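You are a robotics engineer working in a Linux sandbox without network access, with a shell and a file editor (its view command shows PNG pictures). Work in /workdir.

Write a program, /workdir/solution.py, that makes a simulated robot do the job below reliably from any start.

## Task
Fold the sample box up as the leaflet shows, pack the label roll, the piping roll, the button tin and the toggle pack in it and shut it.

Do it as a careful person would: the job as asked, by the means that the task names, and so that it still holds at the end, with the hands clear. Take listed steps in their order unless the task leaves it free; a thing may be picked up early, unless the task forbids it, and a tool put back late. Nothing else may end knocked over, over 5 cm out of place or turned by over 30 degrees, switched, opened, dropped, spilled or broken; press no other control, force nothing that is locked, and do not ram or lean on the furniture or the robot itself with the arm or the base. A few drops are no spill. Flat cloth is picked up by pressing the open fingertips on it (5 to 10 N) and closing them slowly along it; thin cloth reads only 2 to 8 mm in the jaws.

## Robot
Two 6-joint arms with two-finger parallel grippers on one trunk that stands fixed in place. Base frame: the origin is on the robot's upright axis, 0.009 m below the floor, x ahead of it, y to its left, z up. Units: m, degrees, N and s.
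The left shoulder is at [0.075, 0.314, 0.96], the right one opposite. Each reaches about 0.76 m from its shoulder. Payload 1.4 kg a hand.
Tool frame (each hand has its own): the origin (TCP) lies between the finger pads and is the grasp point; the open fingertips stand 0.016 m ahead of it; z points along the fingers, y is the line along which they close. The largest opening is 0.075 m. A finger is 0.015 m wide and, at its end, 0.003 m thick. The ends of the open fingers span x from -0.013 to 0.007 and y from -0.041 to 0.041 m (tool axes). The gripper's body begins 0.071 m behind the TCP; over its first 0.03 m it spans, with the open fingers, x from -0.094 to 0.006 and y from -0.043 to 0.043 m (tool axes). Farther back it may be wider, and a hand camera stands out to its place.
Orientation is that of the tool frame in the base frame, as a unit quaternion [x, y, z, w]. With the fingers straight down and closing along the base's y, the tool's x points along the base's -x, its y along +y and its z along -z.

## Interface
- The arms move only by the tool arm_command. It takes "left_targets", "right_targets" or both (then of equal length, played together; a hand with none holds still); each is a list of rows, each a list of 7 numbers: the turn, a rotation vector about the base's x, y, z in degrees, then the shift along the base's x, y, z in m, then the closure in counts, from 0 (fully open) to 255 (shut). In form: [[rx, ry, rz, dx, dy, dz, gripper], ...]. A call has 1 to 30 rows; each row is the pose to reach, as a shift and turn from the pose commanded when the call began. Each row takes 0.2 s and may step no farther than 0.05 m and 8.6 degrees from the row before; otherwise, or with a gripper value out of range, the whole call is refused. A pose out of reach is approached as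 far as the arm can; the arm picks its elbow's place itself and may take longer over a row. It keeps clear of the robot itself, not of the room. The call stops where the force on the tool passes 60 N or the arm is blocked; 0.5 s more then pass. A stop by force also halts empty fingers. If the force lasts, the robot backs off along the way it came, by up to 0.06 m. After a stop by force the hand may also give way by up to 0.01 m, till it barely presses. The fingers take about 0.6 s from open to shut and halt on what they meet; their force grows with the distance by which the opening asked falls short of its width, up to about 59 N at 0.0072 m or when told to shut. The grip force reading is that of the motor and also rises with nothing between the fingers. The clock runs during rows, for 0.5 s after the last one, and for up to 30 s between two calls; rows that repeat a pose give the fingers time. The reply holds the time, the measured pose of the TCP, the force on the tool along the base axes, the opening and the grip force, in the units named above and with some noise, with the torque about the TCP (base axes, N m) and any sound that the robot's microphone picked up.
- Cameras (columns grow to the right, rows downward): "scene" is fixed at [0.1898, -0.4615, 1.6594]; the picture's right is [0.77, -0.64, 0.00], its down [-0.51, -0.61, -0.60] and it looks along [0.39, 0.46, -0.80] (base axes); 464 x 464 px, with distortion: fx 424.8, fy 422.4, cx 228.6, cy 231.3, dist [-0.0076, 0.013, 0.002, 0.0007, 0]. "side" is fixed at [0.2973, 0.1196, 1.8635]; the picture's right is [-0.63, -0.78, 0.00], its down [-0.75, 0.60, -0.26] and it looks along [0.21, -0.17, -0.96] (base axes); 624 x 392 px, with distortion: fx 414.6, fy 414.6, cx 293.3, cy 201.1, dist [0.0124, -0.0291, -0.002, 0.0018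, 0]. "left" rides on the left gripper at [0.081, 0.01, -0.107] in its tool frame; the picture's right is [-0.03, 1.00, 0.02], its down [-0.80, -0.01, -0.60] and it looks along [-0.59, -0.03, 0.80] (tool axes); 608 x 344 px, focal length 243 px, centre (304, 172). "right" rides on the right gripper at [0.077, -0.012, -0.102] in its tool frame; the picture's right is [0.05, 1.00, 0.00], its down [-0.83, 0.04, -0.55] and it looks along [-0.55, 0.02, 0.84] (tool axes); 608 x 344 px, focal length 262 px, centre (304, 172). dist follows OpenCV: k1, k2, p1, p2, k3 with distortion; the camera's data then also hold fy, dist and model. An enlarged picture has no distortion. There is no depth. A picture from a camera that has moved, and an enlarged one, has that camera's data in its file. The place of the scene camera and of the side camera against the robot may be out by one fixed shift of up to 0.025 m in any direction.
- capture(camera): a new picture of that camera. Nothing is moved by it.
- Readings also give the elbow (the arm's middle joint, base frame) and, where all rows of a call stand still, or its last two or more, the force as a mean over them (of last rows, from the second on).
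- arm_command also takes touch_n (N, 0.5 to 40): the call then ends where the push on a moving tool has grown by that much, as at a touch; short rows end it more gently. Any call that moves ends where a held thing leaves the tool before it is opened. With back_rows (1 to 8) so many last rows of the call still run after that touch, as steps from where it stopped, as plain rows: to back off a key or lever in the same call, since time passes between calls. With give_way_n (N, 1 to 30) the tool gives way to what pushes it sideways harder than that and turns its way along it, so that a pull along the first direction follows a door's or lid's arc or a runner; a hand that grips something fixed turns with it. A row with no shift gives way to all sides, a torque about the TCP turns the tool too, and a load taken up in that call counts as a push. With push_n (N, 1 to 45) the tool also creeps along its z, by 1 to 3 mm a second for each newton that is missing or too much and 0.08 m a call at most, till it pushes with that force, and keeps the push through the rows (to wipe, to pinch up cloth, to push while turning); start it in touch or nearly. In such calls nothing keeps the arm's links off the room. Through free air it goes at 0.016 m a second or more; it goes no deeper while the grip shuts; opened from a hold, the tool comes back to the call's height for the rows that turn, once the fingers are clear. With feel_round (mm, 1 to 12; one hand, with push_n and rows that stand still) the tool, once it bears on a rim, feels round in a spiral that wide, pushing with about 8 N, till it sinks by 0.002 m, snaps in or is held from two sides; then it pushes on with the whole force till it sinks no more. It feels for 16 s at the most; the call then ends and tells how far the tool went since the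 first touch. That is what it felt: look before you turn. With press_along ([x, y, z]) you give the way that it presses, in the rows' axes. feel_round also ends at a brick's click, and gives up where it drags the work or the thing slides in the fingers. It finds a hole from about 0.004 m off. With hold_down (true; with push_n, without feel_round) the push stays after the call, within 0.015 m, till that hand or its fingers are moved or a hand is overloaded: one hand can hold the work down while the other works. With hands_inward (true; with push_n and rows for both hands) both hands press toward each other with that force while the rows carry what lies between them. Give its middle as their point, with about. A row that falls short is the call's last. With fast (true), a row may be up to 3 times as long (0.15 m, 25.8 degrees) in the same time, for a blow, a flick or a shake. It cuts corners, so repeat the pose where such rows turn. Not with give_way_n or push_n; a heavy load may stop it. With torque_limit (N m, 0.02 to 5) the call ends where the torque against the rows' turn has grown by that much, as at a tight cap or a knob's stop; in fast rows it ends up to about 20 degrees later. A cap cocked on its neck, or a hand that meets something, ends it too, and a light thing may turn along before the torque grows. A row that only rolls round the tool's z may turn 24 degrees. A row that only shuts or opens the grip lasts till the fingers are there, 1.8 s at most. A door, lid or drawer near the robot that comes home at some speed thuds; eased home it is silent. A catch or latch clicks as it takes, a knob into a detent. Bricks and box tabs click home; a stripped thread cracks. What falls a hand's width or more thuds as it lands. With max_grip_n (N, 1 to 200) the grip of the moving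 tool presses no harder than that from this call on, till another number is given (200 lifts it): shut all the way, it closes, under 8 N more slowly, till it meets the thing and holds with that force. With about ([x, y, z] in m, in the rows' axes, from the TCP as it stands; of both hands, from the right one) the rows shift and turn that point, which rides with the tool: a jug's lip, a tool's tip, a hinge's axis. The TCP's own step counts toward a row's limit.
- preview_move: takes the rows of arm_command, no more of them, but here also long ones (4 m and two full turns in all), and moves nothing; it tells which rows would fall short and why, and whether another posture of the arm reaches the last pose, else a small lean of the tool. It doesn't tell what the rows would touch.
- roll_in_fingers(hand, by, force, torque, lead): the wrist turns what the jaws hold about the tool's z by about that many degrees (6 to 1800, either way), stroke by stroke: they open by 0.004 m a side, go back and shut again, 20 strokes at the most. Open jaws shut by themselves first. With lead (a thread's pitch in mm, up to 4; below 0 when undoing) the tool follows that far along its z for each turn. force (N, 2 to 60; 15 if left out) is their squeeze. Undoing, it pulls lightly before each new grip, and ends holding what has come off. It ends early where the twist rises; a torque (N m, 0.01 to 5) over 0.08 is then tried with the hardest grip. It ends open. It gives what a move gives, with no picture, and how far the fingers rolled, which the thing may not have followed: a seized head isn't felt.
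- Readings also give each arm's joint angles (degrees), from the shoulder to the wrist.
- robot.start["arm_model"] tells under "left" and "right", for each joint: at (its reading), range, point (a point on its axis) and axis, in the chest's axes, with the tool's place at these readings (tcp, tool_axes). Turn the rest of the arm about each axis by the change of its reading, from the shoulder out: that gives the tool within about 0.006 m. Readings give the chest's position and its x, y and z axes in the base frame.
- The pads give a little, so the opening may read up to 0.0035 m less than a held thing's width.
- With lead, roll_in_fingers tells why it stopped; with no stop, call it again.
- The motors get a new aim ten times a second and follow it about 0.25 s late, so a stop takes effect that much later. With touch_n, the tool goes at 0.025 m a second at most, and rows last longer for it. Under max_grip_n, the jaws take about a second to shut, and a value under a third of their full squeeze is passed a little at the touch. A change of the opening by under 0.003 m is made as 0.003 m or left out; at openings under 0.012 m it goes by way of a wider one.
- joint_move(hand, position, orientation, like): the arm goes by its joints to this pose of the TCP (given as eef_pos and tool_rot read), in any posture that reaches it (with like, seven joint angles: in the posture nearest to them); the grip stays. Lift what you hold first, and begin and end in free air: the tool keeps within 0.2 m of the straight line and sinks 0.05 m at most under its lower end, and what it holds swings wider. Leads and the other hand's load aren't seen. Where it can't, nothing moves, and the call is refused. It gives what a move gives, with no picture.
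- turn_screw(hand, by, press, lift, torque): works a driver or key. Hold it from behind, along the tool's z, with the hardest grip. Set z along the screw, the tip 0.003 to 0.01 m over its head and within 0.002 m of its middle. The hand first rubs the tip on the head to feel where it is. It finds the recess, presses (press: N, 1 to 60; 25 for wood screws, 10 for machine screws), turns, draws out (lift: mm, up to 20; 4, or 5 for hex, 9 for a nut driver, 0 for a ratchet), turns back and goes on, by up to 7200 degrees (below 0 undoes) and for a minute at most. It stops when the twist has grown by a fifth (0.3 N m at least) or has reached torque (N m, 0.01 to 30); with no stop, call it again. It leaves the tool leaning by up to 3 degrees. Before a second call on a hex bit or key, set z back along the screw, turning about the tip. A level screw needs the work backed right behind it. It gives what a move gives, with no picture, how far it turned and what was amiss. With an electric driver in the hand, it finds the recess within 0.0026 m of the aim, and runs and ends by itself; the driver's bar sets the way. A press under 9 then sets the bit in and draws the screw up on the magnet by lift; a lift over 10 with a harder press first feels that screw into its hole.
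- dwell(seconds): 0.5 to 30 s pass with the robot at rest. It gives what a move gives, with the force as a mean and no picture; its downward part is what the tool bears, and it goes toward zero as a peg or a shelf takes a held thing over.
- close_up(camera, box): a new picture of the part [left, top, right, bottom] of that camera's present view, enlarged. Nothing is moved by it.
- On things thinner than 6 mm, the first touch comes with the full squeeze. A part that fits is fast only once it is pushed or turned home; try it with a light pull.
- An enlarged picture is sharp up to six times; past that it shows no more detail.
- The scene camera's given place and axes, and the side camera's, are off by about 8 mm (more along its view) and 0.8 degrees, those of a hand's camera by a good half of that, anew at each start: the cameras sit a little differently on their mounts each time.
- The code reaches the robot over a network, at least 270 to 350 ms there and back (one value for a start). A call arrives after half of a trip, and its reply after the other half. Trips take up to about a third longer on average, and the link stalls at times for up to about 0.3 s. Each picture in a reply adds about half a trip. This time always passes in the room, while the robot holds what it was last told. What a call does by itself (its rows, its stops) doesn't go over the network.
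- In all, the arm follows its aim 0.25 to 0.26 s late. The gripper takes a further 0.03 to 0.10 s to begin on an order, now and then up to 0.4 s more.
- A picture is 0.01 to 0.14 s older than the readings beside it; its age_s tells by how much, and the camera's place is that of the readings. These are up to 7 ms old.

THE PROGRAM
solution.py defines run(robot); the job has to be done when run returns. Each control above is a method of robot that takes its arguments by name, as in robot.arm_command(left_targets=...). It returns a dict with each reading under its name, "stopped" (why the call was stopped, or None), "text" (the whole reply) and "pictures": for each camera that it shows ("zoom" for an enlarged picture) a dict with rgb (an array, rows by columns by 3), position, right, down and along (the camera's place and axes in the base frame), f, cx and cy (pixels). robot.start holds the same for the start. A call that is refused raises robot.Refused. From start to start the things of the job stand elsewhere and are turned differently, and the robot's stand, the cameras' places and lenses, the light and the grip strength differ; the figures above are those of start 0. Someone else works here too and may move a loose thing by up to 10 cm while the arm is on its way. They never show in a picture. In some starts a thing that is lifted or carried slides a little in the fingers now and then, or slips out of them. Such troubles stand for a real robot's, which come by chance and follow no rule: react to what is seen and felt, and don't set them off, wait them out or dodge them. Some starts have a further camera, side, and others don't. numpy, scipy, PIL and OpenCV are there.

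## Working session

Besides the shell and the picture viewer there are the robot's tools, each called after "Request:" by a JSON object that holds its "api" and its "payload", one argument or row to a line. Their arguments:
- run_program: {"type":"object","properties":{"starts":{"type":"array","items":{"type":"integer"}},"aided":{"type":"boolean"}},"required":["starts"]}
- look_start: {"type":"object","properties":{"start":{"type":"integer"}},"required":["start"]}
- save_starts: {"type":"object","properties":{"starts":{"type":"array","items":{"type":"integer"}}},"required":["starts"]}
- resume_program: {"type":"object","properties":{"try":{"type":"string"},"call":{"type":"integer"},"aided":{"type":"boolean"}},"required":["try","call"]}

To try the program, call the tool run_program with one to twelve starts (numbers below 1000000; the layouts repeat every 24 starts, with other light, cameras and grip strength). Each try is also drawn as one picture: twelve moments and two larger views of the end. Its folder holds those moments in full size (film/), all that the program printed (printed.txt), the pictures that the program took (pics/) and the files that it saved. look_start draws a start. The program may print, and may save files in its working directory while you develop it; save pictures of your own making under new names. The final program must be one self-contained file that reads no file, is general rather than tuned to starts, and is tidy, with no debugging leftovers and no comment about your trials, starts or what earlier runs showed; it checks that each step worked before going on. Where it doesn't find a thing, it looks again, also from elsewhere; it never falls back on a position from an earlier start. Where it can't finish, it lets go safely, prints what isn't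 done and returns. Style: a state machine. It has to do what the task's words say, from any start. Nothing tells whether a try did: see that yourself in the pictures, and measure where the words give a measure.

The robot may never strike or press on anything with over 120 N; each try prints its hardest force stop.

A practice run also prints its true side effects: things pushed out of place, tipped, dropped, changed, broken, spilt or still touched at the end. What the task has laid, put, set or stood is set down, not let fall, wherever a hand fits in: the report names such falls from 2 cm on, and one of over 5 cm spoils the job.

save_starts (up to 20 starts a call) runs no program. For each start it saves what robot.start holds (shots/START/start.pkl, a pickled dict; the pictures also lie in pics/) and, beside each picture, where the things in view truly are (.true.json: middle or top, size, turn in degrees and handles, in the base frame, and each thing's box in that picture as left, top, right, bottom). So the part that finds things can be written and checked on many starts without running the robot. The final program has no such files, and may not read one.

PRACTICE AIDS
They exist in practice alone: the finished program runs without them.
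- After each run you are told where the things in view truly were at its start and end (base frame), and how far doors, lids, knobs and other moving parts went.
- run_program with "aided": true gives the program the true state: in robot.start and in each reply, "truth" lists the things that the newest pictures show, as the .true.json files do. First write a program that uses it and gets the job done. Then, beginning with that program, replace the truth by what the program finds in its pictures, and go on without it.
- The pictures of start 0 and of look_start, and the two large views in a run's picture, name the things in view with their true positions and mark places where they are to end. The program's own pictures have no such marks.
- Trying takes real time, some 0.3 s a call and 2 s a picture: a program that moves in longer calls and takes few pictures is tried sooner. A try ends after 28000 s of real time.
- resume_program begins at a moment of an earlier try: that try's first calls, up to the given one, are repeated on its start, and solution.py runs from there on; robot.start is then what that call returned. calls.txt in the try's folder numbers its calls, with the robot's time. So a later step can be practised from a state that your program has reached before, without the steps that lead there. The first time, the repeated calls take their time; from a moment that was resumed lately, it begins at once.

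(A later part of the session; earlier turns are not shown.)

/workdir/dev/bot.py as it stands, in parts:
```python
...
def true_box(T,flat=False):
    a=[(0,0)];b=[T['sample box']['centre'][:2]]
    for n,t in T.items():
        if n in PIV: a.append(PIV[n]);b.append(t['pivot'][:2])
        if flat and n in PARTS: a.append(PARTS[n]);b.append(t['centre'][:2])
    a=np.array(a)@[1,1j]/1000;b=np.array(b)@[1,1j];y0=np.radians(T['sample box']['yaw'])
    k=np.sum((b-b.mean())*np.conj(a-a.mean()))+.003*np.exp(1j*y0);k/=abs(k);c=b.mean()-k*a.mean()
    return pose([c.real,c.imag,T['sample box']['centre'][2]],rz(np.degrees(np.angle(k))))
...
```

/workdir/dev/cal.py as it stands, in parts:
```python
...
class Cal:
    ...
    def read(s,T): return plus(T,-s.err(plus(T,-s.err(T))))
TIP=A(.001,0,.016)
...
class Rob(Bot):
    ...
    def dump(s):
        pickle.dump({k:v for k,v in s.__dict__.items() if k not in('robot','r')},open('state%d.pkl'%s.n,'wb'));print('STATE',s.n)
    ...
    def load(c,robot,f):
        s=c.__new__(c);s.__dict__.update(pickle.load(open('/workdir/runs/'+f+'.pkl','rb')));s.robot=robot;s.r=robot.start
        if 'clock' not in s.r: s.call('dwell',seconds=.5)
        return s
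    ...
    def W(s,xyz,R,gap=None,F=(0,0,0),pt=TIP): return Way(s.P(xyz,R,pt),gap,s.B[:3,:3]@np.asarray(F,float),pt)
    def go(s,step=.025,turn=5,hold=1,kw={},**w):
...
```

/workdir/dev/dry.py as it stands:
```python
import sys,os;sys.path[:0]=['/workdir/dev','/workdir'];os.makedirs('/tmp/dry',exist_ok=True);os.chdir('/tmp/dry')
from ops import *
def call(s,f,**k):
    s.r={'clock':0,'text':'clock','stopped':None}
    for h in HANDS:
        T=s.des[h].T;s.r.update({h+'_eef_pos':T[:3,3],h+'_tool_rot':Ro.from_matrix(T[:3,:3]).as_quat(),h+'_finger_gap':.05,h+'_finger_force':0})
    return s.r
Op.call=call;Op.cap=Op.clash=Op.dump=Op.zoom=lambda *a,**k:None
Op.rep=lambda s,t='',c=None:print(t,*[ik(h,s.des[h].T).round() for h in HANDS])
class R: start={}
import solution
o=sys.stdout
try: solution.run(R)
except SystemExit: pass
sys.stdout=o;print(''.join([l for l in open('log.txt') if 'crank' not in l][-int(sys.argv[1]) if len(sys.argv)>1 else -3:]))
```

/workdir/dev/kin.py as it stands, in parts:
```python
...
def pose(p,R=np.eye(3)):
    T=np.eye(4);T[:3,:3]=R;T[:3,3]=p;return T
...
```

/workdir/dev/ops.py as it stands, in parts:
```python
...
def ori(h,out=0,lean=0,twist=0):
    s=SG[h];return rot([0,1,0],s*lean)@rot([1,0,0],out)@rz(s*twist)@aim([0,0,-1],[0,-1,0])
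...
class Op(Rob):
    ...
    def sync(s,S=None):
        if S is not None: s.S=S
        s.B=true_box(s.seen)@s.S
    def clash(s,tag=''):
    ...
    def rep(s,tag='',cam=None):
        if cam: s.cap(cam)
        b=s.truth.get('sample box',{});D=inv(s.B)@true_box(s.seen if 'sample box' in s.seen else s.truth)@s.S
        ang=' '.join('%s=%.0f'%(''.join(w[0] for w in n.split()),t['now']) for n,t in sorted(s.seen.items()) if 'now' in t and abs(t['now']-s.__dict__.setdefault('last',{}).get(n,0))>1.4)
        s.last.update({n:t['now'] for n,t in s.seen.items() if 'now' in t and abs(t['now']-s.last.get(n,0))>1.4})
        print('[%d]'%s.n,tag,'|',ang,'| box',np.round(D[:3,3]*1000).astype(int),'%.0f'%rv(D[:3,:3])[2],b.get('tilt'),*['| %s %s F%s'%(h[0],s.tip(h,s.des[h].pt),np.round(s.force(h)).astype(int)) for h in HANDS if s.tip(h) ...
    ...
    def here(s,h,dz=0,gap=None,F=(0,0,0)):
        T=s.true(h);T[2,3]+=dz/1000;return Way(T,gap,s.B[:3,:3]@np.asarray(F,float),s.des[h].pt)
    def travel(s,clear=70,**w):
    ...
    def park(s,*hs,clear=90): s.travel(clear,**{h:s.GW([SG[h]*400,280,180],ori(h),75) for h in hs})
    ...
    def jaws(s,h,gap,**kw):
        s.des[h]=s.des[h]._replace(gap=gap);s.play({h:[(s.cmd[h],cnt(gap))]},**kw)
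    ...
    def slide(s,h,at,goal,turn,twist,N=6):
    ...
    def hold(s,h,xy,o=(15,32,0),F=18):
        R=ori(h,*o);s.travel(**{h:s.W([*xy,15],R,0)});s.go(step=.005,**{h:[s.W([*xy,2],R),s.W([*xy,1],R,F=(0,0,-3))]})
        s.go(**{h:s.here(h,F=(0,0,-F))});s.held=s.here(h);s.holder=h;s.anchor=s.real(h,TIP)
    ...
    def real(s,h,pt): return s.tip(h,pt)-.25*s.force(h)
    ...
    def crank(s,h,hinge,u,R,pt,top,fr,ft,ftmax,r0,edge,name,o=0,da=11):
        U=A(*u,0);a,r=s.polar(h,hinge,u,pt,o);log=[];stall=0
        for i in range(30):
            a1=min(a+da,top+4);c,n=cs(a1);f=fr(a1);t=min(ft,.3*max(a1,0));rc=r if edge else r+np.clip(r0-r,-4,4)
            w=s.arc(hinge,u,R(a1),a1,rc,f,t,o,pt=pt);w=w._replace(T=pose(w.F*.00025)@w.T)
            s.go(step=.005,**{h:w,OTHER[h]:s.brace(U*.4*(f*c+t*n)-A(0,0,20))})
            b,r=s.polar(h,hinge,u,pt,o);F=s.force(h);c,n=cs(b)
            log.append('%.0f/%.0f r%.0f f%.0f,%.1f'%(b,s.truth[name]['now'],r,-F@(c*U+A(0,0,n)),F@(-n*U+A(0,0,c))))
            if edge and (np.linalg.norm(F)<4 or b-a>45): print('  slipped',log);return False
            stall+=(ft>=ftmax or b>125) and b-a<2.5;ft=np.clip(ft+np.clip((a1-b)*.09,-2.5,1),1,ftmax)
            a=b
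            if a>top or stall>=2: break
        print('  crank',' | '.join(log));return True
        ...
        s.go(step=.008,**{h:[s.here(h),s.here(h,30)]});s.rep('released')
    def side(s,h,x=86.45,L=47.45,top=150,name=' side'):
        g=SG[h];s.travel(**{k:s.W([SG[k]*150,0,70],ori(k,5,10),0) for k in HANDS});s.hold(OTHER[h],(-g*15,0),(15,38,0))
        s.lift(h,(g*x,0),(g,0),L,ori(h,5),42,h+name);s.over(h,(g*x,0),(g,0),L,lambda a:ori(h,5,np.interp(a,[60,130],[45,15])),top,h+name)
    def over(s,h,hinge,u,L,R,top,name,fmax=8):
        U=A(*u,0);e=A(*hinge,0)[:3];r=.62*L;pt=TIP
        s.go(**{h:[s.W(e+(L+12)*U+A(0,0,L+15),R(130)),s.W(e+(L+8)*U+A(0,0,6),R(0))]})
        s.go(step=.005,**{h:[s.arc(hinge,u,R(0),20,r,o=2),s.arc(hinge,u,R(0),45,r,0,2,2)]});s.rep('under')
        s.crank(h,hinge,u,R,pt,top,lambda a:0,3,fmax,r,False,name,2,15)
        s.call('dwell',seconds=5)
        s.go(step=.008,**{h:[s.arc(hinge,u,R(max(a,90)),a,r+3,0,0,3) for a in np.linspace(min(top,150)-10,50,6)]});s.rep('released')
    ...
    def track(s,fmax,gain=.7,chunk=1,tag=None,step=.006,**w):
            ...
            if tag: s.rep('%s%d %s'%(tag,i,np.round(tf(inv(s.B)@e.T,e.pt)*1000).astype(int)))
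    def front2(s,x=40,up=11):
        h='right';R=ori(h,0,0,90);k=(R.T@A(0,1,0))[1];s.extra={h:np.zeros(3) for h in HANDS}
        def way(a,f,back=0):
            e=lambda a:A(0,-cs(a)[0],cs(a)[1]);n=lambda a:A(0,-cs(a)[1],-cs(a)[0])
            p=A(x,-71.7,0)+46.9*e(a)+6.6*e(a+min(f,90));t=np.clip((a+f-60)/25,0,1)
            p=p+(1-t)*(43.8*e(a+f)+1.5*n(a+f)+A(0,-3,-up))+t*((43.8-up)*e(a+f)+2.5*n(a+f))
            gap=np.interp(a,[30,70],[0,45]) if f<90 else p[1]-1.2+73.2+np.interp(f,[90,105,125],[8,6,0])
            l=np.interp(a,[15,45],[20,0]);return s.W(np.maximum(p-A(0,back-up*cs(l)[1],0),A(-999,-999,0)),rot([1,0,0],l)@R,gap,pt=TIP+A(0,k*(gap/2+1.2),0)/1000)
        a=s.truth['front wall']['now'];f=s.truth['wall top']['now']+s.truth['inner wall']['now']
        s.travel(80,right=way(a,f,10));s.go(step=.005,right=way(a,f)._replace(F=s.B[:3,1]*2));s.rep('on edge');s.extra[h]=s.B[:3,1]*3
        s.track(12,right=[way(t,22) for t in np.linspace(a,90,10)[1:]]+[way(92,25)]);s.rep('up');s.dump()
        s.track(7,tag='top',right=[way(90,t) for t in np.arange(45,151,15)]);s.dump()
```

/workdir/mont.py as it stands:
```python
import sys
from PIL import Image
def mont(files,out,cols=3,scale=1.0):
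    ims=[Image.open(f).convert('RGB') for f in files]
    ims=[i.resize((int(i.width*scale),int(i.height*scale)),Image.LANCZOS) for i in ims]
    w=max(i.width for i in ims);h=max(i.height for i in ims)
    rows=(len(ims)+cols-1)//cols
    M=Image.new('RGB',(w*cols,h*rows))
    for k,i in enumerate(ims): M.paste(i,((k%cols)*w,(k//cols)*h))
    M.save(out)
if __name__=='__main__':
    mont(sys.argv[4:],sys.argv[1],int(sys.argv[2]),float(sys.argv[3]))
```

Request:
{"api": "resume_program", "payload": {
  "try": "029_start2",
  "call": 179,
  "aided": true
}}

```text
start 2: the program ran to its end; ended at 537 s after 27 calls; force stops 0; side effects: trim box is still touched; trim box right front ear is still touched; trim box left back ear is still touched; trim piping was dropped, not set down; picture: runs/031_start2/film.png
truly, at the start (base frame, m): sample box middle [0.395, -0.072, 0.741], turned -75.0 degrees; label roll middle [0.477, 0.178, 0.75]; sample box inside top [0.397, -0.071, 0.742], turned -75.0 degrees; piping roll middle [0.305, 0.258, 0.75]; button tin middle [0.242, -0.261, 0.749], turned 76.0 degrees; toggle pack middle [0.202, -0.356, 0.749], turned -4.0 degrees; sample box right front ear middle [0.33, -0.203, 0.741], turned to -0.0 degrees (shut 90.0, open 0.0); sample box right side middle [0.424, -0.178, 0.741], turned to 0.0 degrees (shut 90.0, open 0.0); sample box wall top middle [0.277, -0.103, 0.741], turned to -0.0 degrees (shut 90.0, open 0.0); sample box inner wall middle [0.252, -0.11, 0.741], turned to 0.0 degrees (shut 90.0, open 0.0); sample box front wall middle [0.303, -0.096, 0.741], turned to -0.0 degrees (shut 90.0, open 0.0); sample box left front ear middle [0.273, 0.01, 0.741], turned to -0.0 degrees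 (shut 90.0, open 0.0); sample box left side middle [0.367, 0.035, 0.741], turned to 0.0 degrees (shut 90.0, open 0.0); sample box right back ear middle [0.515, -0.153, 0.741], turned to 0.0 degrees (shut 90.0, open 0.0); sample box left back ear middle [0.459, 0.059, 0.741], turned to 0.0 degrees (shut 90.0, open 0.0); sample box back wall middle [0.487, -0.047, 0.741], turned to -0.0 degrees (shut 90.0, open 0.0)
truly, at the end (base frame, m): sample box middle [0.439, 0.006, 0.741], turned -89.0 degrees; label roll middle [0.481, 0.376, 0.75]; sample box inside top [0.44, 0.006, 0.742], turned -89.0 degrees; piping roll middle [0.4, 0.375, 0.75]; button tin middle [0.381, -0.34, 0.749], turned 63.0 degrees; toggle pack middle [0.34, -0.417, 0.749], turned 0.0 degrees; sample box right front ear middle [0.369, -0.055, 0.766], turned to 84.3 degrees (shut 90.0, open 0.0); sample box left side middle [0.437, 0.092, 0.765], turned to 89.9 degrees (shut 90.0, open 0.0); sample box front wall middle [0.343, 0.004, 0.742], turned to 3.4 degrees (shut 90.0, open 0.0); sample box right side middle [0.44, -0.083, 0.765], turned to 86.0 degrees (shut 90.0, open 0.0); sample box left back ear middle [0.513, 0.068, 0.764], turned to 73.5 degrees (shut 90.0, open 0.0); sample box wall top middle [0.317, 0.003, 0.745], turned to 21.3 degrees (shut 90.0, open 0.0); sample box left front ear middle [0.365, 0.062, 0.765], turned to 80.4 degrees (shut 90.0, open 0.0); sample box inner wall middle [0.293, 0.003, 0.756], turned to -0.9 degrees (shut 90.0, open 0.0); sample box back wall middle [0.534, 0.007, 0.741], turned to 0.0 degrees (shut 90.0, open 0.0); sample box right back ear middle [0.512, -0.055, 0.766], turned to 80.8 degrees (shut 90.0, open 0.0)
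truly, parts that move: sample box right front ear turns from 90 (shut) to 0 (open) degrees: -0 at the start, -0 to 84.3 on the way, 84.3 at the end; sample box right side turns from 90 (shut) to 0 (open) degrees: 0 at the start, 0 to 86.2 on the way, 86 at the end; sample box wall top turns from 90 (shut) to 0 (open) degrees: -0 at the start, -0 to 45.9 on the way, 21.3 at the end; sample box inner wall turns from 90 (shut) to 0 (open) degrees: 0 at the start, -1.1 to 12.4 on the way, -0.9 at the end; sample box front wall turns from 90 (shut) to 0 (open) degrees: -0 at the start, -1 to 15.9 on the way, 3.4 at the end; sample box left front ear turns from 90 (shut) to 0 (open) degrees: -0 at the start, -0 to 81.4 on the way, 80.4 at the end; sample box left side turns from 90 (shut) to 0 (open) degrees: 0 at the start, 0 to 92.2 on the way, 89.9 at the end; sample box right back ear turns from 90 (shut) to 0 (open) degrees: 0 at the start, 0 to 80.8 on the way, 80.8 at the end
```

```bash
cd /workdir && cat $(./last)/log.txt | cut -c1-420; python3 mont.py v/a.png 2 1 $(./last)/l1.png $(./last)/l2.png
```

```text
[184] held | lbe=74 ls=92 | box [0 0 0] -0 1 | r [  83.2 -136.9   89.6] F[ 0  0 -2]
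STATE 184
[186] on edge |  | box [-1  0 -1] -0 0 | r [  49.3 -181.5   -0.3] F[ 0  6 -5]
[196] up | fw=3 ls=90 wt=21 | box [-2  2 -1] -0 0 | r [ 40.6 -54.   83.4] F[0 0 1]
STATE 196
[197] top0 [ 40 -46  77] |  | box [-2  2 -1] -0 0 | r [ 41.  -45.3  76.6] F[0 0 1]
[198] top1 [ 40 -39  69] |  | box [-2  2 -1] -0 0 | r [ 39.8 -39.2  69.1] F[0 0 0]
[199] top2 [ 40 -34  60] |  | box [-2  2 -1] -0 0 | r [ 40.  -34.4  58.9] F[0 0 1]
[200] top3 [ 40 -32  49] |  | box [-2  2 -1] -0 0 | r [ 38.2 -31.4  51.2] F[ 0  0 -1]
[201] top4 [ 40 -33  41] |  | box [-2  2 -1] -0 0 | r [ 39.2 -31.4  40.9] F[0 0 1]
[202] top5 [ 40 -35  33] | rfe=82 rs=86 | box [-2  2 -1] -0 0 | r [ 38.4 -34.4  36. ] F[ 0  0 -1]
[203] top6 [ 40 -40  25] | rfe=81 | box [-2  2 -1] -0 0 | r [ 41.1 -42.6  21.9] F[0 0 0]
[204] top7 [ 40 -47  20] | rfe=84 | box [-2  2 -1] -0 0 | r [ 42.  -45.9  20.3] F[ 0  0 -1]
STATE 204
0.0255 0.1
{'name': 'sample box inner wall', 'centre': [0.293, 0.003, 0.756], 'handles': [[0.279, 0.003, 0.762]], 'moves': 'turns', 'axis': [-0.02, 1.0, 0.0], 'pivot': [0.314, 0.003, 0.747], 'now': -0.9, 'shut_open': [90.0, 0.0]}
{'name': 'sample box wall top', 'centre': [0.317, 0.003, 0.745], 'moves': 'turns', 'axis': [-0.02, 1.0, 0.0], 'pivot': [0.32, 0.004, 0.744], 'now': 21.3, 'shut_open': [90.0, 0.0]}
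{'name': 'sample box front wall', 'centre': [0.343, 0.004, 0.742], 'moves': 'turns', 'axis': [-0.02, 1.0, 0.0], 'pivot': [0.367, 0.004, 0.741], 'now': 3.4, 'shut_open': [90.0, 0.0]}
{'name': 'sample box right front ear', 'centre': [0.369, -0.055, 0.766], 'handles': [[0.366, -0.032, 0.764]], 'moves': 'turns', 'axis': [0.0, 0.07, -1.0], 'pivot': [0.372, -0.084, 0.765], 'now': 84.3, 'shut_open': [90.0, 0.0]}
```

View /workdir/v/a.png

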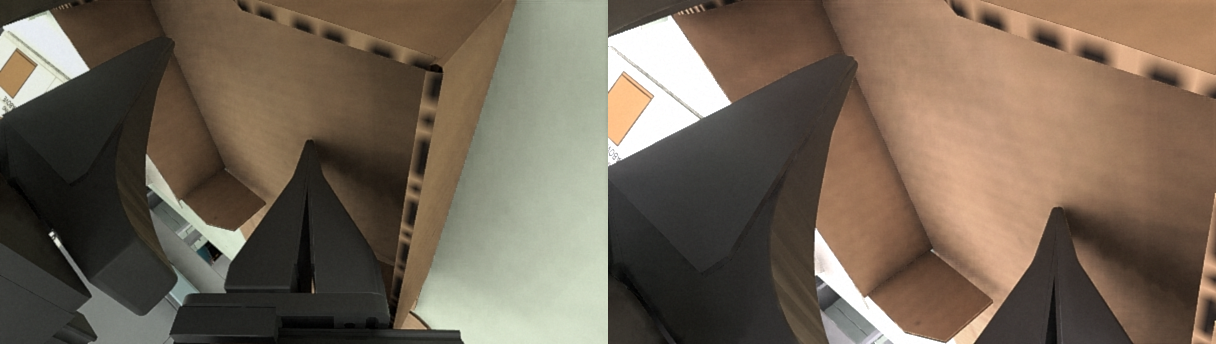

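```bash
cd /workdir && cat > solution.py <<'E'
import sys;sys.path.insert(0,'/workdir/dev')
from ops import *
def run(robot):
    sys.stdout=open('log.txt','w',1)
    b=Op.load(robot,'031_start2/state204')
    b.go(right=b.here('right',60));b.travel(right=b.W([80,-140,90],ori('right',0,0,90)));b.hold('left',(-25,-14),(4,38,0),20);b.sync();b.rep('held');b.dump();b.front2()
    print(b.r['right_finger_gap'],b.r['right_finger_force']);b.cap('left','l1');b.cap('right','l2')
E
```

```text
(no output)
```

Request:
{"api": "resume_program", "payload": {
  "try": "031_start2",
  "call": 204,
  "aided": true
}}

```text
start 2: the program ran to its end; ended at 582 s after 27 calls; force stops 0; side effects: trim box is still touched; trim box roll is still touched; trim box inner is still touched; trim box left side is still touched; trim piping was dropped, not set down; picture: runs/032_start2/film.png
truly, at the start (base frame, m): sample box middle [0.395, -0.072, 0.741], turned -75.0 degrees; label roll middle [0.477, 0.178, 0.75]; sample box inside top [0.397, -0.071, 0.742], turned -75.0 degrees; piping roll middle [0.305, 0.258, 0.75]; button tin middle [0.242, -0.261, 0.749], turned 76.0 degrees; toggle pack middle [0.202, -0.356, 0.749], turned -4.0 degrees; sample box right front ear middle [0.33, -0.203, 0.741], turned to -0.0 degrees (shut 90.0, open 0.0); sample box right side middle [0.424, -0.178, 0.741], turned to 0.0 degrees (shut 90.0, open 0.0); sample box wall top middle [0.277, -0.103, 0.741], turned to -0.0 degrees (shut 90.0, open 0.0); sample box inner wall middle [0.252, -0.11, 0.741], turned to 0.0 degrees (shut 90.0, open 0.0); sample box front wall middle [0.303, -0.096, 0.741], turned to -0.0 degrees (shut 90.0, open 0.0); sample box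 left front ear middle [0.273, 0.01, 0.741], turned to -0.0 degrees (shut 90.0, open 0.0); sample box left side middle [0.367, 0.035, 0.741], turned to 0.0 degrees (shut 90.0, open 0.0); sample box right back ear middle [0.515, -0.153, 0.741], turned to 0.0 degrees (shut 90.0, open 0.0); sample box left back ear middle [0.459, 0.059, 0.741], turned to 0.0 degrees (shut 90.0, open 0.0); sample box back wall middle [0.487, -0.047, 0.741], turned to -0.0 degrees (shut 90.0, open 0.0)
truly, at the end (base frame, m): sample box middle [0.439, 0.006, 0.741], turned -89.0 degrees; label roll middle [0.481, 0.376, 0.75]; sample box inside top [0.44, 0.006, 0.742], turned -89.0 degrees; piping roll middle [0.4, 0.375, 0.75]; button tin middle [0.381, -0.34, 0.749], turned 63.0 degrees; toggle pack middle [0.34, -0.417, 0.749], turned 0.0 degrees; sample box wall top middle [0.365, 0.005, 0.789], turned to 82.4 degrees (shut 90.0, open 0.0); sample box inner wall middle [0.391, 0.005, 0.788], turned to 17.8 degrees (shut 90.0, open 0.0); sample box right front ear middle [0.371, -0.054, 0.766], turned to 88.9 degrees (shut 90.0, open 0.0); sample box left side middle [0.437, 0.094, 0.765], turned to 87.4 degrees (shut 90.0, open 0.0); sample box front wall middle [0.364, 0.005, 0.764], turned to 82.7 degrees (shut 90.0, open 0.0); sample box left front ear middle [0.369, 0.063, 0.766], turned to 88.9 degrees (shut 90.0, open 0.0); sample box right side middle [0.44, -0.082, 0.765], turned to 87.5 degrees (shut 90.0, open 0.0); sample box left back ear middle [0.513, 0.07, 0.766], turned to 73.1 degrees (shut 90.0, open 0.0); sample box back wall middle [0.534, 0.008, 0.741], turned to 0.0 degrees (shut 90.0, open 0.0); sample box right back ear middle [0.512, -0.054, 0.766], turned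 to 80.8 degrees (shut 90.0, open 0.0)
truly, parts that move: sample box right front ear turns from 90 (shut) to 0 (open) degrees: -0 at the start, -0 to 91.9 on the way, 88.9 at the end; sample box right side turns from 90 (shut) to 0 (open) degrees: 0 at the start, 0 to 87.5 on the way, 87.5 at the end; sample box wall top turns from 90 (shut) to 0 (open) degrees: -0 at the start, -0 to 82.4 on the way, 82.4 at the end; sample box inner wall turns from 90 (shut) to 0 (open) degrees: 0 at the start, -1.1 to 21.7 on the way, 17.8 at the end; sample box front wall turns from 90 (shut) to 0 (open) degrees: -0 at the start, -1 to 85.5 on the way, 82.7 at the end; sample box left front ear turns from 90 (shut) to 0 (open) degrees: -0 at the start, -0 to 92.1 on the way, 88.9 at the end; sample box left side turns from 90 (shut) to 0 (open) degrees: 0 at the start, 0 to 92.2 on the way, 87.4 at the end; sample box right back ear turns from 90 (shut) to 0 (open) degrees: 0 at the start, 0 to 80.8 on the way, 80.8 at the end
```

```bash
cd /workdir && cat $(./last)/log.txt | cut -c1-420; python3 mont.py v/a.png 2 1 $(./last)/l1.png $(./last)/l2.png
```

```text
[209] held | ls=84 rfe=80 rs=84 | box [0 0 0] 0 0 | r [  82.2 -139.9   91.3] F[0 0 1]
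STATE 209
[211] on edge |  | box [0 0 0] 0 0 | r [  39.1 -164.3    8.5] F[0 2 0]
[221] up | fw=74 iw=10 lfe=86 ls=81 rfe=86 rs=81 wt=49 | box [0 0 0] 0 0 | r [ 39.8 -51.6  84.8] F[ 0  2 -1]
STATE 221
[222] top0 [ 40 -46  77] | fw=82 lfe=88 rfe=88 | box [0 0 0] 0 0 | r [ 39.7 -39.9  80.9] F[ 0  1 -2]
[223] top1 [ 40 -39  69] | fw=86 iw=13 lfe=92 rfe=92 wt=55 | box [0 0 0] 0 0 | r [ 39.2 -31.3  72.3] F[ 0  1 -3]
[224] top2 [ 40 -34  60] | iw=14 ls=83 rs=83 wt=63 | box [0 0 0] 0 0 | r [ 39.  -28.6  65.3] F[ 0  1 -6]
[225] top3 [ 40 -32  49] | fw=83 iw=17 lfe=89 ls=86 rfe=89 rs=86 wt=74 | box [0 0 0] 0 0 | r [ 38.8 -28.2  54.8] F[ 0  1 -6]
[226] top4 [ 40 -33  41] | iw=19 | box [0 0 0] 0 0 | r [ 39.1 -28.1  52.1] F[ 0  1 -9]
[227] top5 [ 40 -35  33] | iw=22 wt=77 | box [0 0 0] 0 0 | r [ 38.8 -34.3  48.1] F[  0   2 -12]
[228] top6 [ 40 -40  25] | ls=87 rs=87 wt=80 | box [0 0 0] 0 0 | r [ 38.8 -40.   47.3] F[  0   4 -15]
[229] top7 [ 40 -47  20] | iw=18 wt=82 | box [0 0 0] 0 0 | r [ 38.7 -46.4  47.3] F[  0   4 -19]
STATE 229
0.0258 3.9
```

View /workdir/v/a.png

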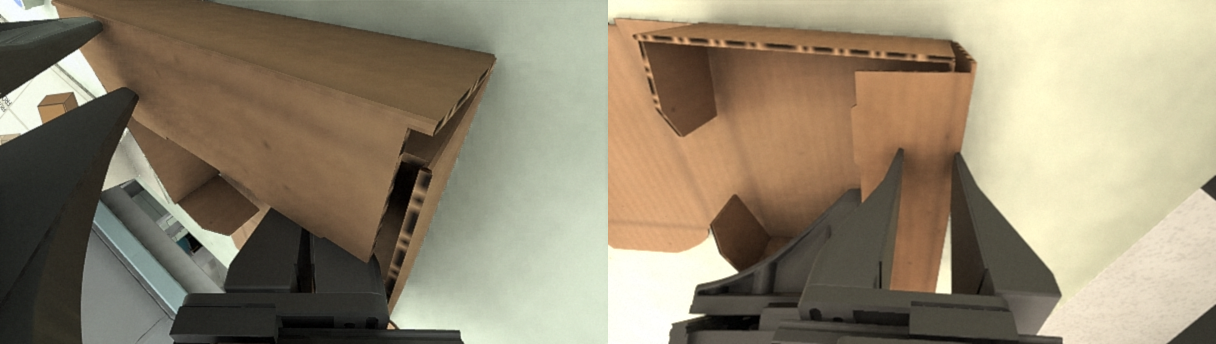

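```bash
cd /workdir && python3 - <<'E'
s=open('dev/ops.py').read()
s=s.replace('''    def front2(s,x=40,up=11):
        h='right';R=ori(h,0,0,90);k=(R.T@A(0,1,0))[1];s.extra={h:np.zeros(3) for h in HANDS}
''','''    def fway(s,x=40,up=11):
        h='right';R=ori(h,0,0,90);k=(R.T@A(0,1,0))[1]
''').replace('''        a=s.truth['front wall']['now'];f=''','''        return way
    def front2(s):
        h='right';way=s.fway();s.extra={h:np.zeros(3) for h in HANDS}
        a=s.truth['front wall']['now'];f=''')
open('dev/ops.py','w').write(s)
E
cat > solution.py <<'E'
import sys;sys.path.insert(0,'/workdir/dev')
from ops import *
def run(robot):
    sys.stdout=open('log.txt','w',1)
    b=Op.load(robot,'032_start2/state221');way=b.fway();h='right'
    b.track(7,right=[way(90,t) for t in (45,60,75)]);b.rep()
    R=ori('left',4,38,0);b.go(left=[b.here('left'),b.W([-25,0,20],R),b.W([-40,10,70],R),b.W([-110,20,70],R)]);b.rep('left away');b.dump()
    b.track(8,tag='top',right=[way(90,t) for t in np.arange(90,151,15)]);b.dump()
    b.track(8,tag='top',right=[way(90,t) for t in (160,170,180)]);b.dump()
    print(b.r['right_finger_gap'],b.r['right_finger_force']);b.cap('left','l1')
    b.jaws(h,0,max_grip_n=30);b.rep('squeezed');print(b.r['right_finger_gap']);b.cap('left','l2');b.dump()
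E
```

```text
(no output)
```

Request:
{"api": "resume_program", "payload": {
  "try": "032_start2",
  "call": 221,
  "aided": true
}}

```text
start 2: the program ran to its end; ended at 593 s after 15 calls; force stops 0; side effects: trim box front is still touched; trim box inner is still touched; trim piping was dropped, not set down; picture: runs/033_start2/film.png
truly, at the start (base frame, m): sample box middle [0.395, -0.072, 0.741], turned -75.0 degrees; label roll middle [0.477, 0.178, 0.75]; sample box inside top [0.397, -0.071, 0.742], turned -75.0 degrees; piping roll middle [0.305, 0.258, 0.75]; button tin middle [0.242, -0.261, 0.749], turned 76.0 degrees; toggle pack middle [0.202, -0.356, 0.749], turned -4.0 degrees; sample box right front ear middle [0.33, -0.203, 0.741], turned to -0.0 degrees (shut 90.0, open 0.0); sample box right side middle [0.424, -0.178, 0.741], turned to 0.0 degrees (shut 90.0, open 0.0); sample box wall top middle [0.277, -0.103, 0.741], turned to -0.0 degrees (shut 90.0, open 0.0); sample box inner wall middle [0.252, -0.11, 0.741], turned to 0.0 degrees (shut 90.0, open 0.0); sample box front wall middle [0.303, -0.096, 0.741], turned to -0.0 degrees (shut 90.0, open 0.0); sample box left front ear middle [0.273, 0.01, 0.741], turned to -0.0 degrees (shut 90.0, open 0.0); sample box left side middle [0.367, 0.035, 0.741], turned to 0.0 degrees (shut 90.0, open 0.0); sample box right back ear middle [0.515, -0.153, 0.741], turned to 0.0 degrees (shut 90.0, open 0.0); sample box left back ear middle [0.459, 0.059, 0.741], turned to 0.0 degrees (shut 90.0, open 0.0); sample box back wall middle [0.487, -0.047, 0.741], turned to -0.0 degrees (shut 90.0, open 0.0)
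truly, at the end (base frame, m): sample box middle [0.441, 0.005, 0.741], turned -89.0 degrees; label roll middle [0.481, 0.376, 0.75]; sample box inside top [0.443, 0.005, 0.742], turned -89.0 degrees; piping roll middle [0.4, 0.375, 0.75]; button tin middle [0.381, -0.34, 0.749], turned 63.0 degrees; toggle pack middle [0.34, -0.417, 0.749], turned 0.0 degrees; sample box right front ear middle [0.373, -0.053, 0.765], turned to 89.6 degrees (shut 90.0, open 0.0); sample box inner wall middle [0.377, 0.005, 0.767], turned to 108.3 degrees (shut 90.0, open 0.0); sample box front wall middle [0.37, 0.004, 0.765], turned to 89.8 degrees (shut 90.0, open 0.0); sample box wall top middle [0.373, 0.004, 0.789], turned to 69.8 degrees (shut 90.0, open 0.0); sample box left side middle [0.44, 0.092, 0.765], turned to 88.3 degrees (shut 90.0, open 0.0); sample box right side middle [0.442, -0.082, 0.765], turned to 88.3 degrees (shut 90.0, open 0.0); sample box left front ear middle [0.372, 0.062, 0.765], turned to 89.6 degrees (shut 90.0, open 0.0); sample box left back ear middle [0.517, 0.068, 0.765], turned to 72.9 degrees (shut 90.0, open 0.0); sample box right back ear middle [0.514, -0.055, 0.765], turned to 80.6 degrees (shut 90.0, open 0.0); sample box back wall middle [0.537, 0.006, 0.741], turned to -0.0 degrees (shut 90.0, open 0.0)
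truly, parts that move: sample box right front ear turns from 90 (shut) to 0 (open) degrees: -0 at the start, -0 to 93.9 on the way, 89.6 at the end; sample box right side turns from 90 (shut) to 0 (open) degrees: 0 at the start, 0 to 90.4 on the way, 88.3 at the end; sample box wall top turns from 90 (shut) to 0 (open) degrees: -0 at the start, -0 to 98.2 on the way, 69.8 at the end; sample box inner wall turns from 90 (shut) to 0 (open) degrees: 0 at the start, -0.9 to 108.3 on the way, 108.3 at the end; sample box front wall turns from 90 (shut) to 0 (open) degrees: -0 at the start, -0 to 90.6 on the way, 89.8 at the end; sample box left front ear turns from 90 (shut) to 0 (open) degrees: -0 at the start, -0 to 94.1 on the way, 89.6 at the end; sample box left side turns from 90 (shut) to 0 (open) degrees: 0 at the start, 0 to 90.5 on the way, 88.3 at the end; sample box right back ear turns from 90 (shut) to 0 (open) degrees: 0 at the start, 0 to 80.8 on the way, 80.6 at the end
```

```bash
cd /workdir && cat $(./last)/log.txt | cut -c1-420; python3 mont.py v/a.png 2 1 $(./last)/l1.png $(./last)/l2.png
```

```text
[224]  | fw=86 iw=15 lfe=93 rfe=93 wt=59 | box [0 0 0] 0 0 | r [ 39.1 -28.9  67.3] F[ 0  1 -5]
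[225] left away | ls=84 rs=84 wt=65 | box [0 0 0] 0 0 | l [-114.    19.3   66. ] F[1 0 0] | r [ 39.  -26.7  62.7] F[ 0  0 -3]
STATE 225
[226] top0 [ 40 -32  49] | ls=87 rs=87 wt=81 | box [0 0 0] 0 0 | l [-113.9   18.8   66. ] F[1 0 0] | r [ 37.4 -25.9  48.5] F[ 1  0 -7]
[227] top1 [ 40 -33  41] | iw=13 wt=83 | box [0 0 0] 0 0 | l [-113.9   18.8   66. ] F[1 0 0] | r [ 39.2 -27.5  47.5] F[ 0  0 -7]
[228] top2 [ 40 -35  33] | fw=89 iw=11 | box [0 0 0] 0 0 | l [-113.9   18.8   66. ] F[1 0 0] | r [ 38.2 -33.   46.6] F[  0   1 -11]
[229] top3 [ 40 -40  25] | fw=91 iw=49 ls=90 rs=90 wt=98 | box [0 0 0] 0 0 | l [-113.9   18.7   66. ] F[1 0 0] | r [ 39.1 -41.3  16.1] F[ 1  0 -6]
[230] top4 [ 40 -47  20] | iw=56 lfe=90 rfe=90 | box [0 0 0] -0 0 | l [-113.9   18.7   66. ] F[1 0 0] | r [ 37.8 -45.2  15.7] F[ 1  0 -6]
STATE 230
  # 231 stopped in row 2 (right hand): the held thing left the tool; the commanded pose is now the []
[231] top0 [ 40 -52  17] | fw=89 iw=77 ls=89 rs=89 wt=86 | box [1 2 0] -0 0 | l [-113.9   18.7   66.1] F[1 0 0] | r [ 39.5 -49.7  17.4] F[ 0  0 -2]
[232] top1 [ 40 -57  15] | iw=83 wt=82 | box [1 2 0] -0 0 | l [-113.8   18.8   66.3] F[1 0 0] | r [ 39.1 -53.9  16.1] F[ 1  0 -6]
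[233] top2 [ 40 -63  14] | fw=90 iw=103 wt=70 | box [1 2 0] -0 0 | l [-113.8   18.8   66.3] F[1 0 0] | r [ 37.8 -59.   16.5] F[ 1  0 -8]
STATE 233
0.0122 26.5
[235] squeezed | iw=108 | box [1 3 0] -0 0 | l [-113.8   18.8   66.3] F[1 0 0] | r [ 37.9 -60.   16.3] F[ 1  0 -7]
0.0099
STATE 236
```

View /workdir/v/a.png

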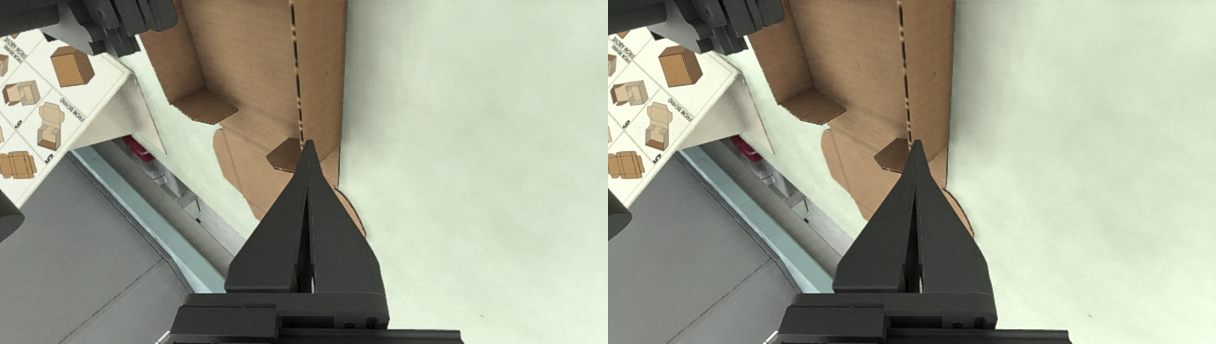

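```bash
cd /workdir
cat > solution.py <<'E'
import sys;sys.path.insert(0,'/workdir/dev')
from ops import *
def run(robot):
    sys.stdout=open('log.txt','w',1)
    b=Op.load(robot,'033_start2/state236');h='right'
    print([k for k in b.r])
    R=ori('left',4,38,0);b.travel(left=b.W([-35,-66,65],R,0));b.rep()
    b.go(step=.005,left=[b.W([-35,-66,50],R),b.W([-35,-66,50],R,F=(0,0,-4))]);b.rep()
    for F in(10,20,30): b.go(left=b.here('left',F=(0,0,-F)));b.rep()
    b.jaws(h,0,max_grip_n=10);b.rep('light')
    b.go(right=b.here(h));b.jaws(h,40,max_grip_n=200);b.rep('open')
    b.go(left=[b.here('left'),b.here('left',40)]);b.rep('off')
    b.go(right=b.here(h,70));b.rep('up');b.cap('right','l1');b.dump()
E
```

```text
(no output)
```

Request:
{"api": "resume_program", "payload": {
  "try": "033_start2",
  "call": 236,
  "aided": true
}}

```text
start 2: the program ran to its end; ended at 596 s after 1 calls; force stops 0; side effects: trim box front is still touched; trim box inner is still touched; trim piping was dropped, not set down; picture: runs/034_start2/film.png
truly, at the start (base frame, m): sample box middle [0.395, -0.072, 0.741], turned -75.0 degrees; label roll middle [0.477, 0.178, 0.75]; sample box inside top [0.397, -0.071, 0.742], turned -75.0 degrees; piping roll middle [0.305, 0.258, 0.75]; button tin middle [0.242, -0.261, 0.749], turned 76.0 degrees; toggle pack middle [0.202, -0.356, 0.749], turned -4.0 degrees; sample box right front ear middle [0.33, -0.203, 0.741], turned to -0.0 degrees (shut 90.0, open 0.0); sample box right side middle [0.424, -0.178, 0.741], turned to 0.0 degrees (shut 90.0, open 0.0); sample box wall top middle [0.277, -0.103, 0.741], turned to -0.0 degrees (shut 90.0, open 0.0); sample box inner wall middle [0.252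, -0.11, 0.741], turned to 0.0 degrees (shut 90.0, open 0.0); sample box front wall middle [0.303, -0.096, 0.741], turned to -0.0 degrees (shut 90.0, open 0.0); sample box left front ear middle [0.273, 0.01, 0.741], turned to -0.0 degrees (shut 90.0, open 0.0); sample box left side middle [0.367, 0.035, 0.741], turned to 0.0 degrees (shut 90.0, open 0.0); sample box right back ear middle [0.515, -0.153, 0.741], turned to 0.0 degrees (shut 90.0, open 0.0); sample box left back ear middle [0.459, 0.059, 0.741], turned to 0.0 degrees (shut 90.0, open 0.0); sample box back wall middle [0.487, -0.047, 0.741], turned to -0.0 degrees (shut 90.0, open 0.0)
truly, at the end (base frame, m): sample box middle [0.441, 0.005, 0.741], turned -89.0 degrees; label roll middle [0.481, 0.376, 0.75]; sample box inside top [0.443, 0.005, 0.743], turned -89.0 degrees; piping roll middle [0.4, 0.375, 0.75]; button tin middle [0.381, -0.34, 0.749], turned 63.0 degrees; toggle pack middle [0.34, -0.417, 0.749], turned 0.0 degrees; sample box right front ear middle [0.373, -0.053, 0.765], turned to 89.6 degrees (shut 90.0, open 0.0); sample box inner wall middle [0.377, 0.005, 0.767], turned to 109.1 degrees (shut 90.0, open 0.0); sample box front wall middle [0.37, 0.004, 0.765], turned to 89.8 degrees (shut 90.0, open 0.0); sample box wall top middle [0.373, 0.004, 0.789], turned to 69.5 degrees (shut 90.0, open 0.0); sample box left side middle [0.44, 0.092, 0.765], turned to 88.3 degrees (shut 90.0, open 0.0); sample box right side middle [0.442, -0.082, 0.765], turned to 88.3 degrees (shut 90.0, open 0.0); sample box left back ear middle [0.517, 0.068, 0.765], turned to 72.9 degrees (shut 90.0, open 0.0); sample box right back ear middle [0.514, -0.055, 0.765], turned to 80.6 degrees (shut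 90.0, open 0.0); sample box back wall middle [0.537, 0.006, 0.741], turned to -0.0 degrees (shut 90.0, open 0.0); sample box left lid wing middle [0.629, 0.107, 0.741], turned to 0.0 degrees (shut 90.0, open 0.0)
truly, parts that move: sample box right front ear turns from 90 (shut) to 0 (open) degrees: -0 at the start, -0 to 93.9 on the way, 89.6 at the end; sample box right side turns from 90 (shut) to 0 (open) degrees: 0 at the start, 0 to 90.4 on the way, 88.3 at the end; sample box wall top turns from 90 (shut) to 0 (open) degrees: -0 at the start, -0 to 98.2 on the way, 69.5 at the end; sample box inner wall turns from 90 (shut) to 0 (open) degrees: 0 at the start, 0 to 109.1 on the way, 109.1 at the end; sample box front wall turns from 90 (shut) to 0 (open) degrees: -0 at the start, -0 to 90.6 on the way, 89.8 at the end; sample box left front ear turns from 90 (shut) to 0 (open) degrees: -0 at the start, -0 to 94.1 on the way, 89.6 at the end; sample box left side turns from 90 (shut) to 0 (open) degrees: 0 at the start, 0 to 90.5 on the way, 88.3 at the end; sample box right back ear turns from 90 (shut) to 0 (open) degrees: 0 at the start, 0 to 80.8 on the way, 80.6 at the end
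```

```bash
cd /workdir && cat $(./last)/log.txt | cut -c1-420
```

```text
['stopped', 'text', 'clock', 'left_eef_pos', 'left_tool_rot', 'left_contact_force', 'left_wrist_torque', 'left_finger_gap', 'left_finger_force', 'left_joint angles', 'left_elbow', 'right_eef_pos', 'right_tool_rot', 'right_contact_force', 'right_wrist_torque', 'right_finger_gap', 'right_finger_force', 'right_joint angles', 'right_elbow', 'chest position', 'chest axes', 'taken', 'truth', 'pictures', 'arm_model']
  # 237 None ['left hand out of reach, approached as far as the arm can: row 6 (row 6: the arm would meet the other arm; short by 0.023 m and 0.0 degrees)']
```

```bash
cd /workdir && cat > solution.py <<'E'
import sys;sys.path.insert(0,'/workdir/dev')
from ops import *
def run(robot):
    sys.stdout=open('log.txt','w',1)
    b=Op.load(robot,'033_start2/state236');h='right'
    R=ori('left',4,65,0);b.go(left=[b.W([-120,-40,65],R,0),b.W([-65,-66,62],R,0)]);b.rep()
    b.go(step=.005,left=[b.W([-65,-66,50],R),b.W([-65,-66,50],R,F=(0,0,-4))]);b.rep()
    for F in(8,14): b.go(left=b.here('left',F=(0,0,-F)));b.rep()
    b.jaws(h,0,max_grip_n=10);b.rep('light')
    b.go(right=b.here(h));b.rep();b.jaws(h,40,max_grip_n=200);b.rep('open')
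    b.go(left=[b.here('left'),b.W([-120,-66,62],R,0)]);b.rep('off')
    b.go(right=b.here(h,70));b.rep('up');b.cap('right','l1');b.dump()
E
```

```text
(no output)
```

Request:
{"api": "resume_program", "payload": {
  "try": "033_start2",
  "call": 236,
  "aided": true
}}

```text
start 2: the program ran to its end; ended at 610 s after 10 calls; force stops 0; side effects: trim piping was dropped, not set down; picture: runs/035_start2/film.png
truly, at the start (base frame, m): sample box middle [0.395, -0.072, 0.741], turned -75.0 degrees; label roll middle [0.477, 0.178, 0.75]; sample box inside top [0.397, -0.071, 0.742], turned -75.0 degrees; piping roll middle [0.305, 0.258, 0.75]; button tin middle [0.242, -0.261, 0.749], turned 76.0 degrees; toggle pack middle [0.202, -0.356, 0.749], turned -4.0 degrees; sample box right front ear middle [0.33, -0.203, 0.741], turned to -0.0 degrees (shut 90.0, open 0.0); sample box right side middle [0.424, -0.178, 0.741], turned to 0.0 degrees (shut 90.0, open 0.0); sample box wall top middle [0.277, -0.103, 0.741], turned to -0.0 degrees (shut 90.0, open 0.0); sample box inner wall middle [0.252, -0.11, 0.741], turned to 0.0 degrees (shut 90.0, open 0.0); sample box front wall middle [0.303, -0.096, 0.741], turned to -0.0 degrees (shut 90.0, open 0.0); sample box left front ear middle [0.273, 0.01, 0.741], turned to -0.0 degrees (shut 90.0, open 0.0); sample box left side middle [0.367, 0.035, 0.741], turned to 0.0 degrees (shut 90.0, open 0.0); sample box right back ear middle [0.515, -0.153, 0.741], turned to 0.0 degrees (shut 90.0, open 0.0); sample box left back ear middle [0.459, 0.059, 0.741], turned to 0.0 degrees (shut 90.0, open 0.0); sample box back wall middle [0.487, -0.047, 0.741], turned to -0.0 degrees (shut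 90.0, open 0.0)
truly, at the end (base frame, m): sample box middle [0.44, 0.008, 0.741], turned -90.0 degrees; label roll middle [0.481, 0.376, 0.75]; sample box inside top [0.442, 0.008, 0.743], turned -90.0 degrees; piping roll middle [0.4, 0.375, 0.75]; button tin middle [0.381, -0.34, 0.749], turned 63.0 degrees; toggle pack middle [0.34, -0.417, 0.749], turned 0.0 degrees; sample box wall top middle [0.371, 0.009, 0.789], turned to 81.2 degrees (shut 90.0, open 0.0); sample box right front ear middle [0.371, -0.049, 0.765], turned to 89.6 degrees (shut 90.0, open 0.0); sample box inner wall middle [0.375, 0.009, 0.766], turned to 97.8 degrees (shut 90.0, open 0.0); sample box front wall middle [0.368, 0.009, 0.765], turned to 89.4 degrees (shut 90.0, open 0.0); sample box left side middle [0.44, 0.095, 0.765], turned to 88.8 degrees (shut 90.0, open 0.0); sample box right side middle [0.44, -0.079, 0.765], turned to 88.8 degrees (shut 90.0, open 0.0); sample box right back ear middle [0.512, -0.053, 0.765], turned to 80.6 degrees (shut 90.0, open 0.0); sample box left back ear middle [0.516, 0.07, 0.765], turned to 72.9 degrees (shut 90.0, open 0.0); sample box back wall middle [0.535, 0.008, 0.741], turned to -0.0 degrees (shut 90.0, open 0.0); sample box left lid wing middle [0.628, 0.108, 0.741], turned to 0.0 degrees (shut 90.0, open 0.0)
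truly, parts that move: sample box right front ear turns from 90 (shut) to 0 (open) degrees: -0 at the start, -0 to 89.6 on the way, 89.6 at the end; sample box right side turns from 90 (shut) to 0 (open) degrees: 0 at the start, 0 to 88.8 on the way, 88.8 at the end; sample box wall top turns from 90 (shut) to 0 (open) degrees: -0 at the start, -0 to 81.2 on the way, 81.2 at the end; sample box inner wall turns from 90 (shut) to 0 (open) degrees: 0 at the start, 0 to 109.1 on the way, 97.8 at the end; sample box front wall turns from 90 (shut) to 0 (open) degrees: -0 at the start, -0 to 89.9 on the way, 89.4 at the end; sample box left front ear turns from 90 (shut) to 0 (open) degrees: -0 at the start, -0 to -0 on the way, -0 at the end; sample box left side turns from 90 (shut) to 0 (open) degrees: 0 at the start, 0 to 88.8 on the way, 88.8 at the end; sample box right back ear turns from 90 (shut) to 0 (open) degrees: 0 at the start, 0 to 80.6 on the way, 80.6 at the end
```

```bash
cd /workdir && cat $(./last)/log.txt | cut -c1-420
```

```text
[237]  |  | box [1 3 0] -0 0 | l [-66.  -68.9  62.9] F[0 0 1] | r [ 38.  -59.9  16.5] F[ 1  0 -8]
[238]  | wt=72 | box [1 3 1] -0 1 | l [-67.3 -68.9  49.1] F[ 1  0 -3] | r [ 38.2 -60.3  16.4] F[ 1  0 -8]
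[239]  |  | box [1 3 1] -0 1 | l [-68.4 -67.9  48.1] F[-1  0 -6] | r [ 38.1 -60.3  16.4] F[ 1  0 -8]
[240]  |  | box [0 3 1] -0 1 | r [ 37.9 -60.5  16.2] F[ 1  0 -8]
[241] light |  | box [0 3 2] -0 1 | r [ 38.3 -60.4  16.2] F[ 1  0 -8]
[242]  |  | box [0 3 1] -0 1 | r [ 38.3 -59.2  17.8] F[ 0  0 -1]
  # 243 None ['heard: click, click']
[243] open | iw=98 wt=81 | box [0 2 0] -0 0 | r [ 38.3 -59.2  17.8] F[ 0  0 -1]
[244] off |  | box [-3  1  0] -1 0 | l [-124.2  -64.9   60.5] F[1 0 1] | r [ 38.3 -59.2  17.8] F[ 0  0 -1]
[245] up |  | box [-3  1  0] -1 0 | l [-123.8  -66.6   60.8] F[1 0 1] | r [ 37.2 -57.4  90.4] F[ 0  0 -1]
STATE 246
```

```bash
cd /workdir
python3 - <<'E'
s=open('dev/ops.py').read()
s=s.replace("def side(s,h,x=86.45,L=47.45,top=150,name=' side'):","def side(s,h,x=86.45,L=47.45,top=150,name=' side',out=5):")
s=s.replace("ori(k,5,10),0) for k in HANDS});s.hold(OTHER[h],(-g*15,0),(15,38,0))","ori(k,out,10),0) for k in HANDS});s.hold(OTHER[h],(-g*15,0),(15,38,0));s.sync();s.anchor=s.real(OTHER[h],TIP)")
s=s.replace("L,ori(h,5),42,h+name);s.over(h,(g*x,0),(g,0),L,lambda a:ori(h,5,","L,ori(h,out),42,h+name);s.dump();s.over(h,(g*x,0),(g,0),L,lambda a:ori(h,out,")
s=s.replace("s.truth[name]['now'],r,","s.truth.get(name,{'now':-99})['now'],r,")
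s=s.replace("s.B=true_box(s.seen)@s.S","s.B=true_box(s.seen if 'sample box' in s.seen else s.truth)@s.S")
open('dev/ops.py','w').write(s)
E
cat > solution.py <<'E'
import sys;sys.path.insert(0,'/workdir/dev')
from ops import *
def run(robot):
    sys.stdout=open('log.txt','w',1)
    b=Op.load(robot,'035_start2/state246');h='right'
    b.park('left');b.sync();b.slide(h,(0,0),(0,315),0,0);b.dump()
    b.sync(pose([0,.19,0]));b.travel(right=b.W([150,0,90],ori(h,15,10),0));b.cap(h)
    b.side(h,81.7,39.3,168,' lid wing',12);b.dump();b.cap(h,'l1')
E
python3 dev/dry.py | tail -3
```

```text
slid [ -8.4 440.    0. ] -0.14526181644157624
  !reach right 26 27 [ 12.5  76.5 -42.3  71.5  83.5  15.2]
```

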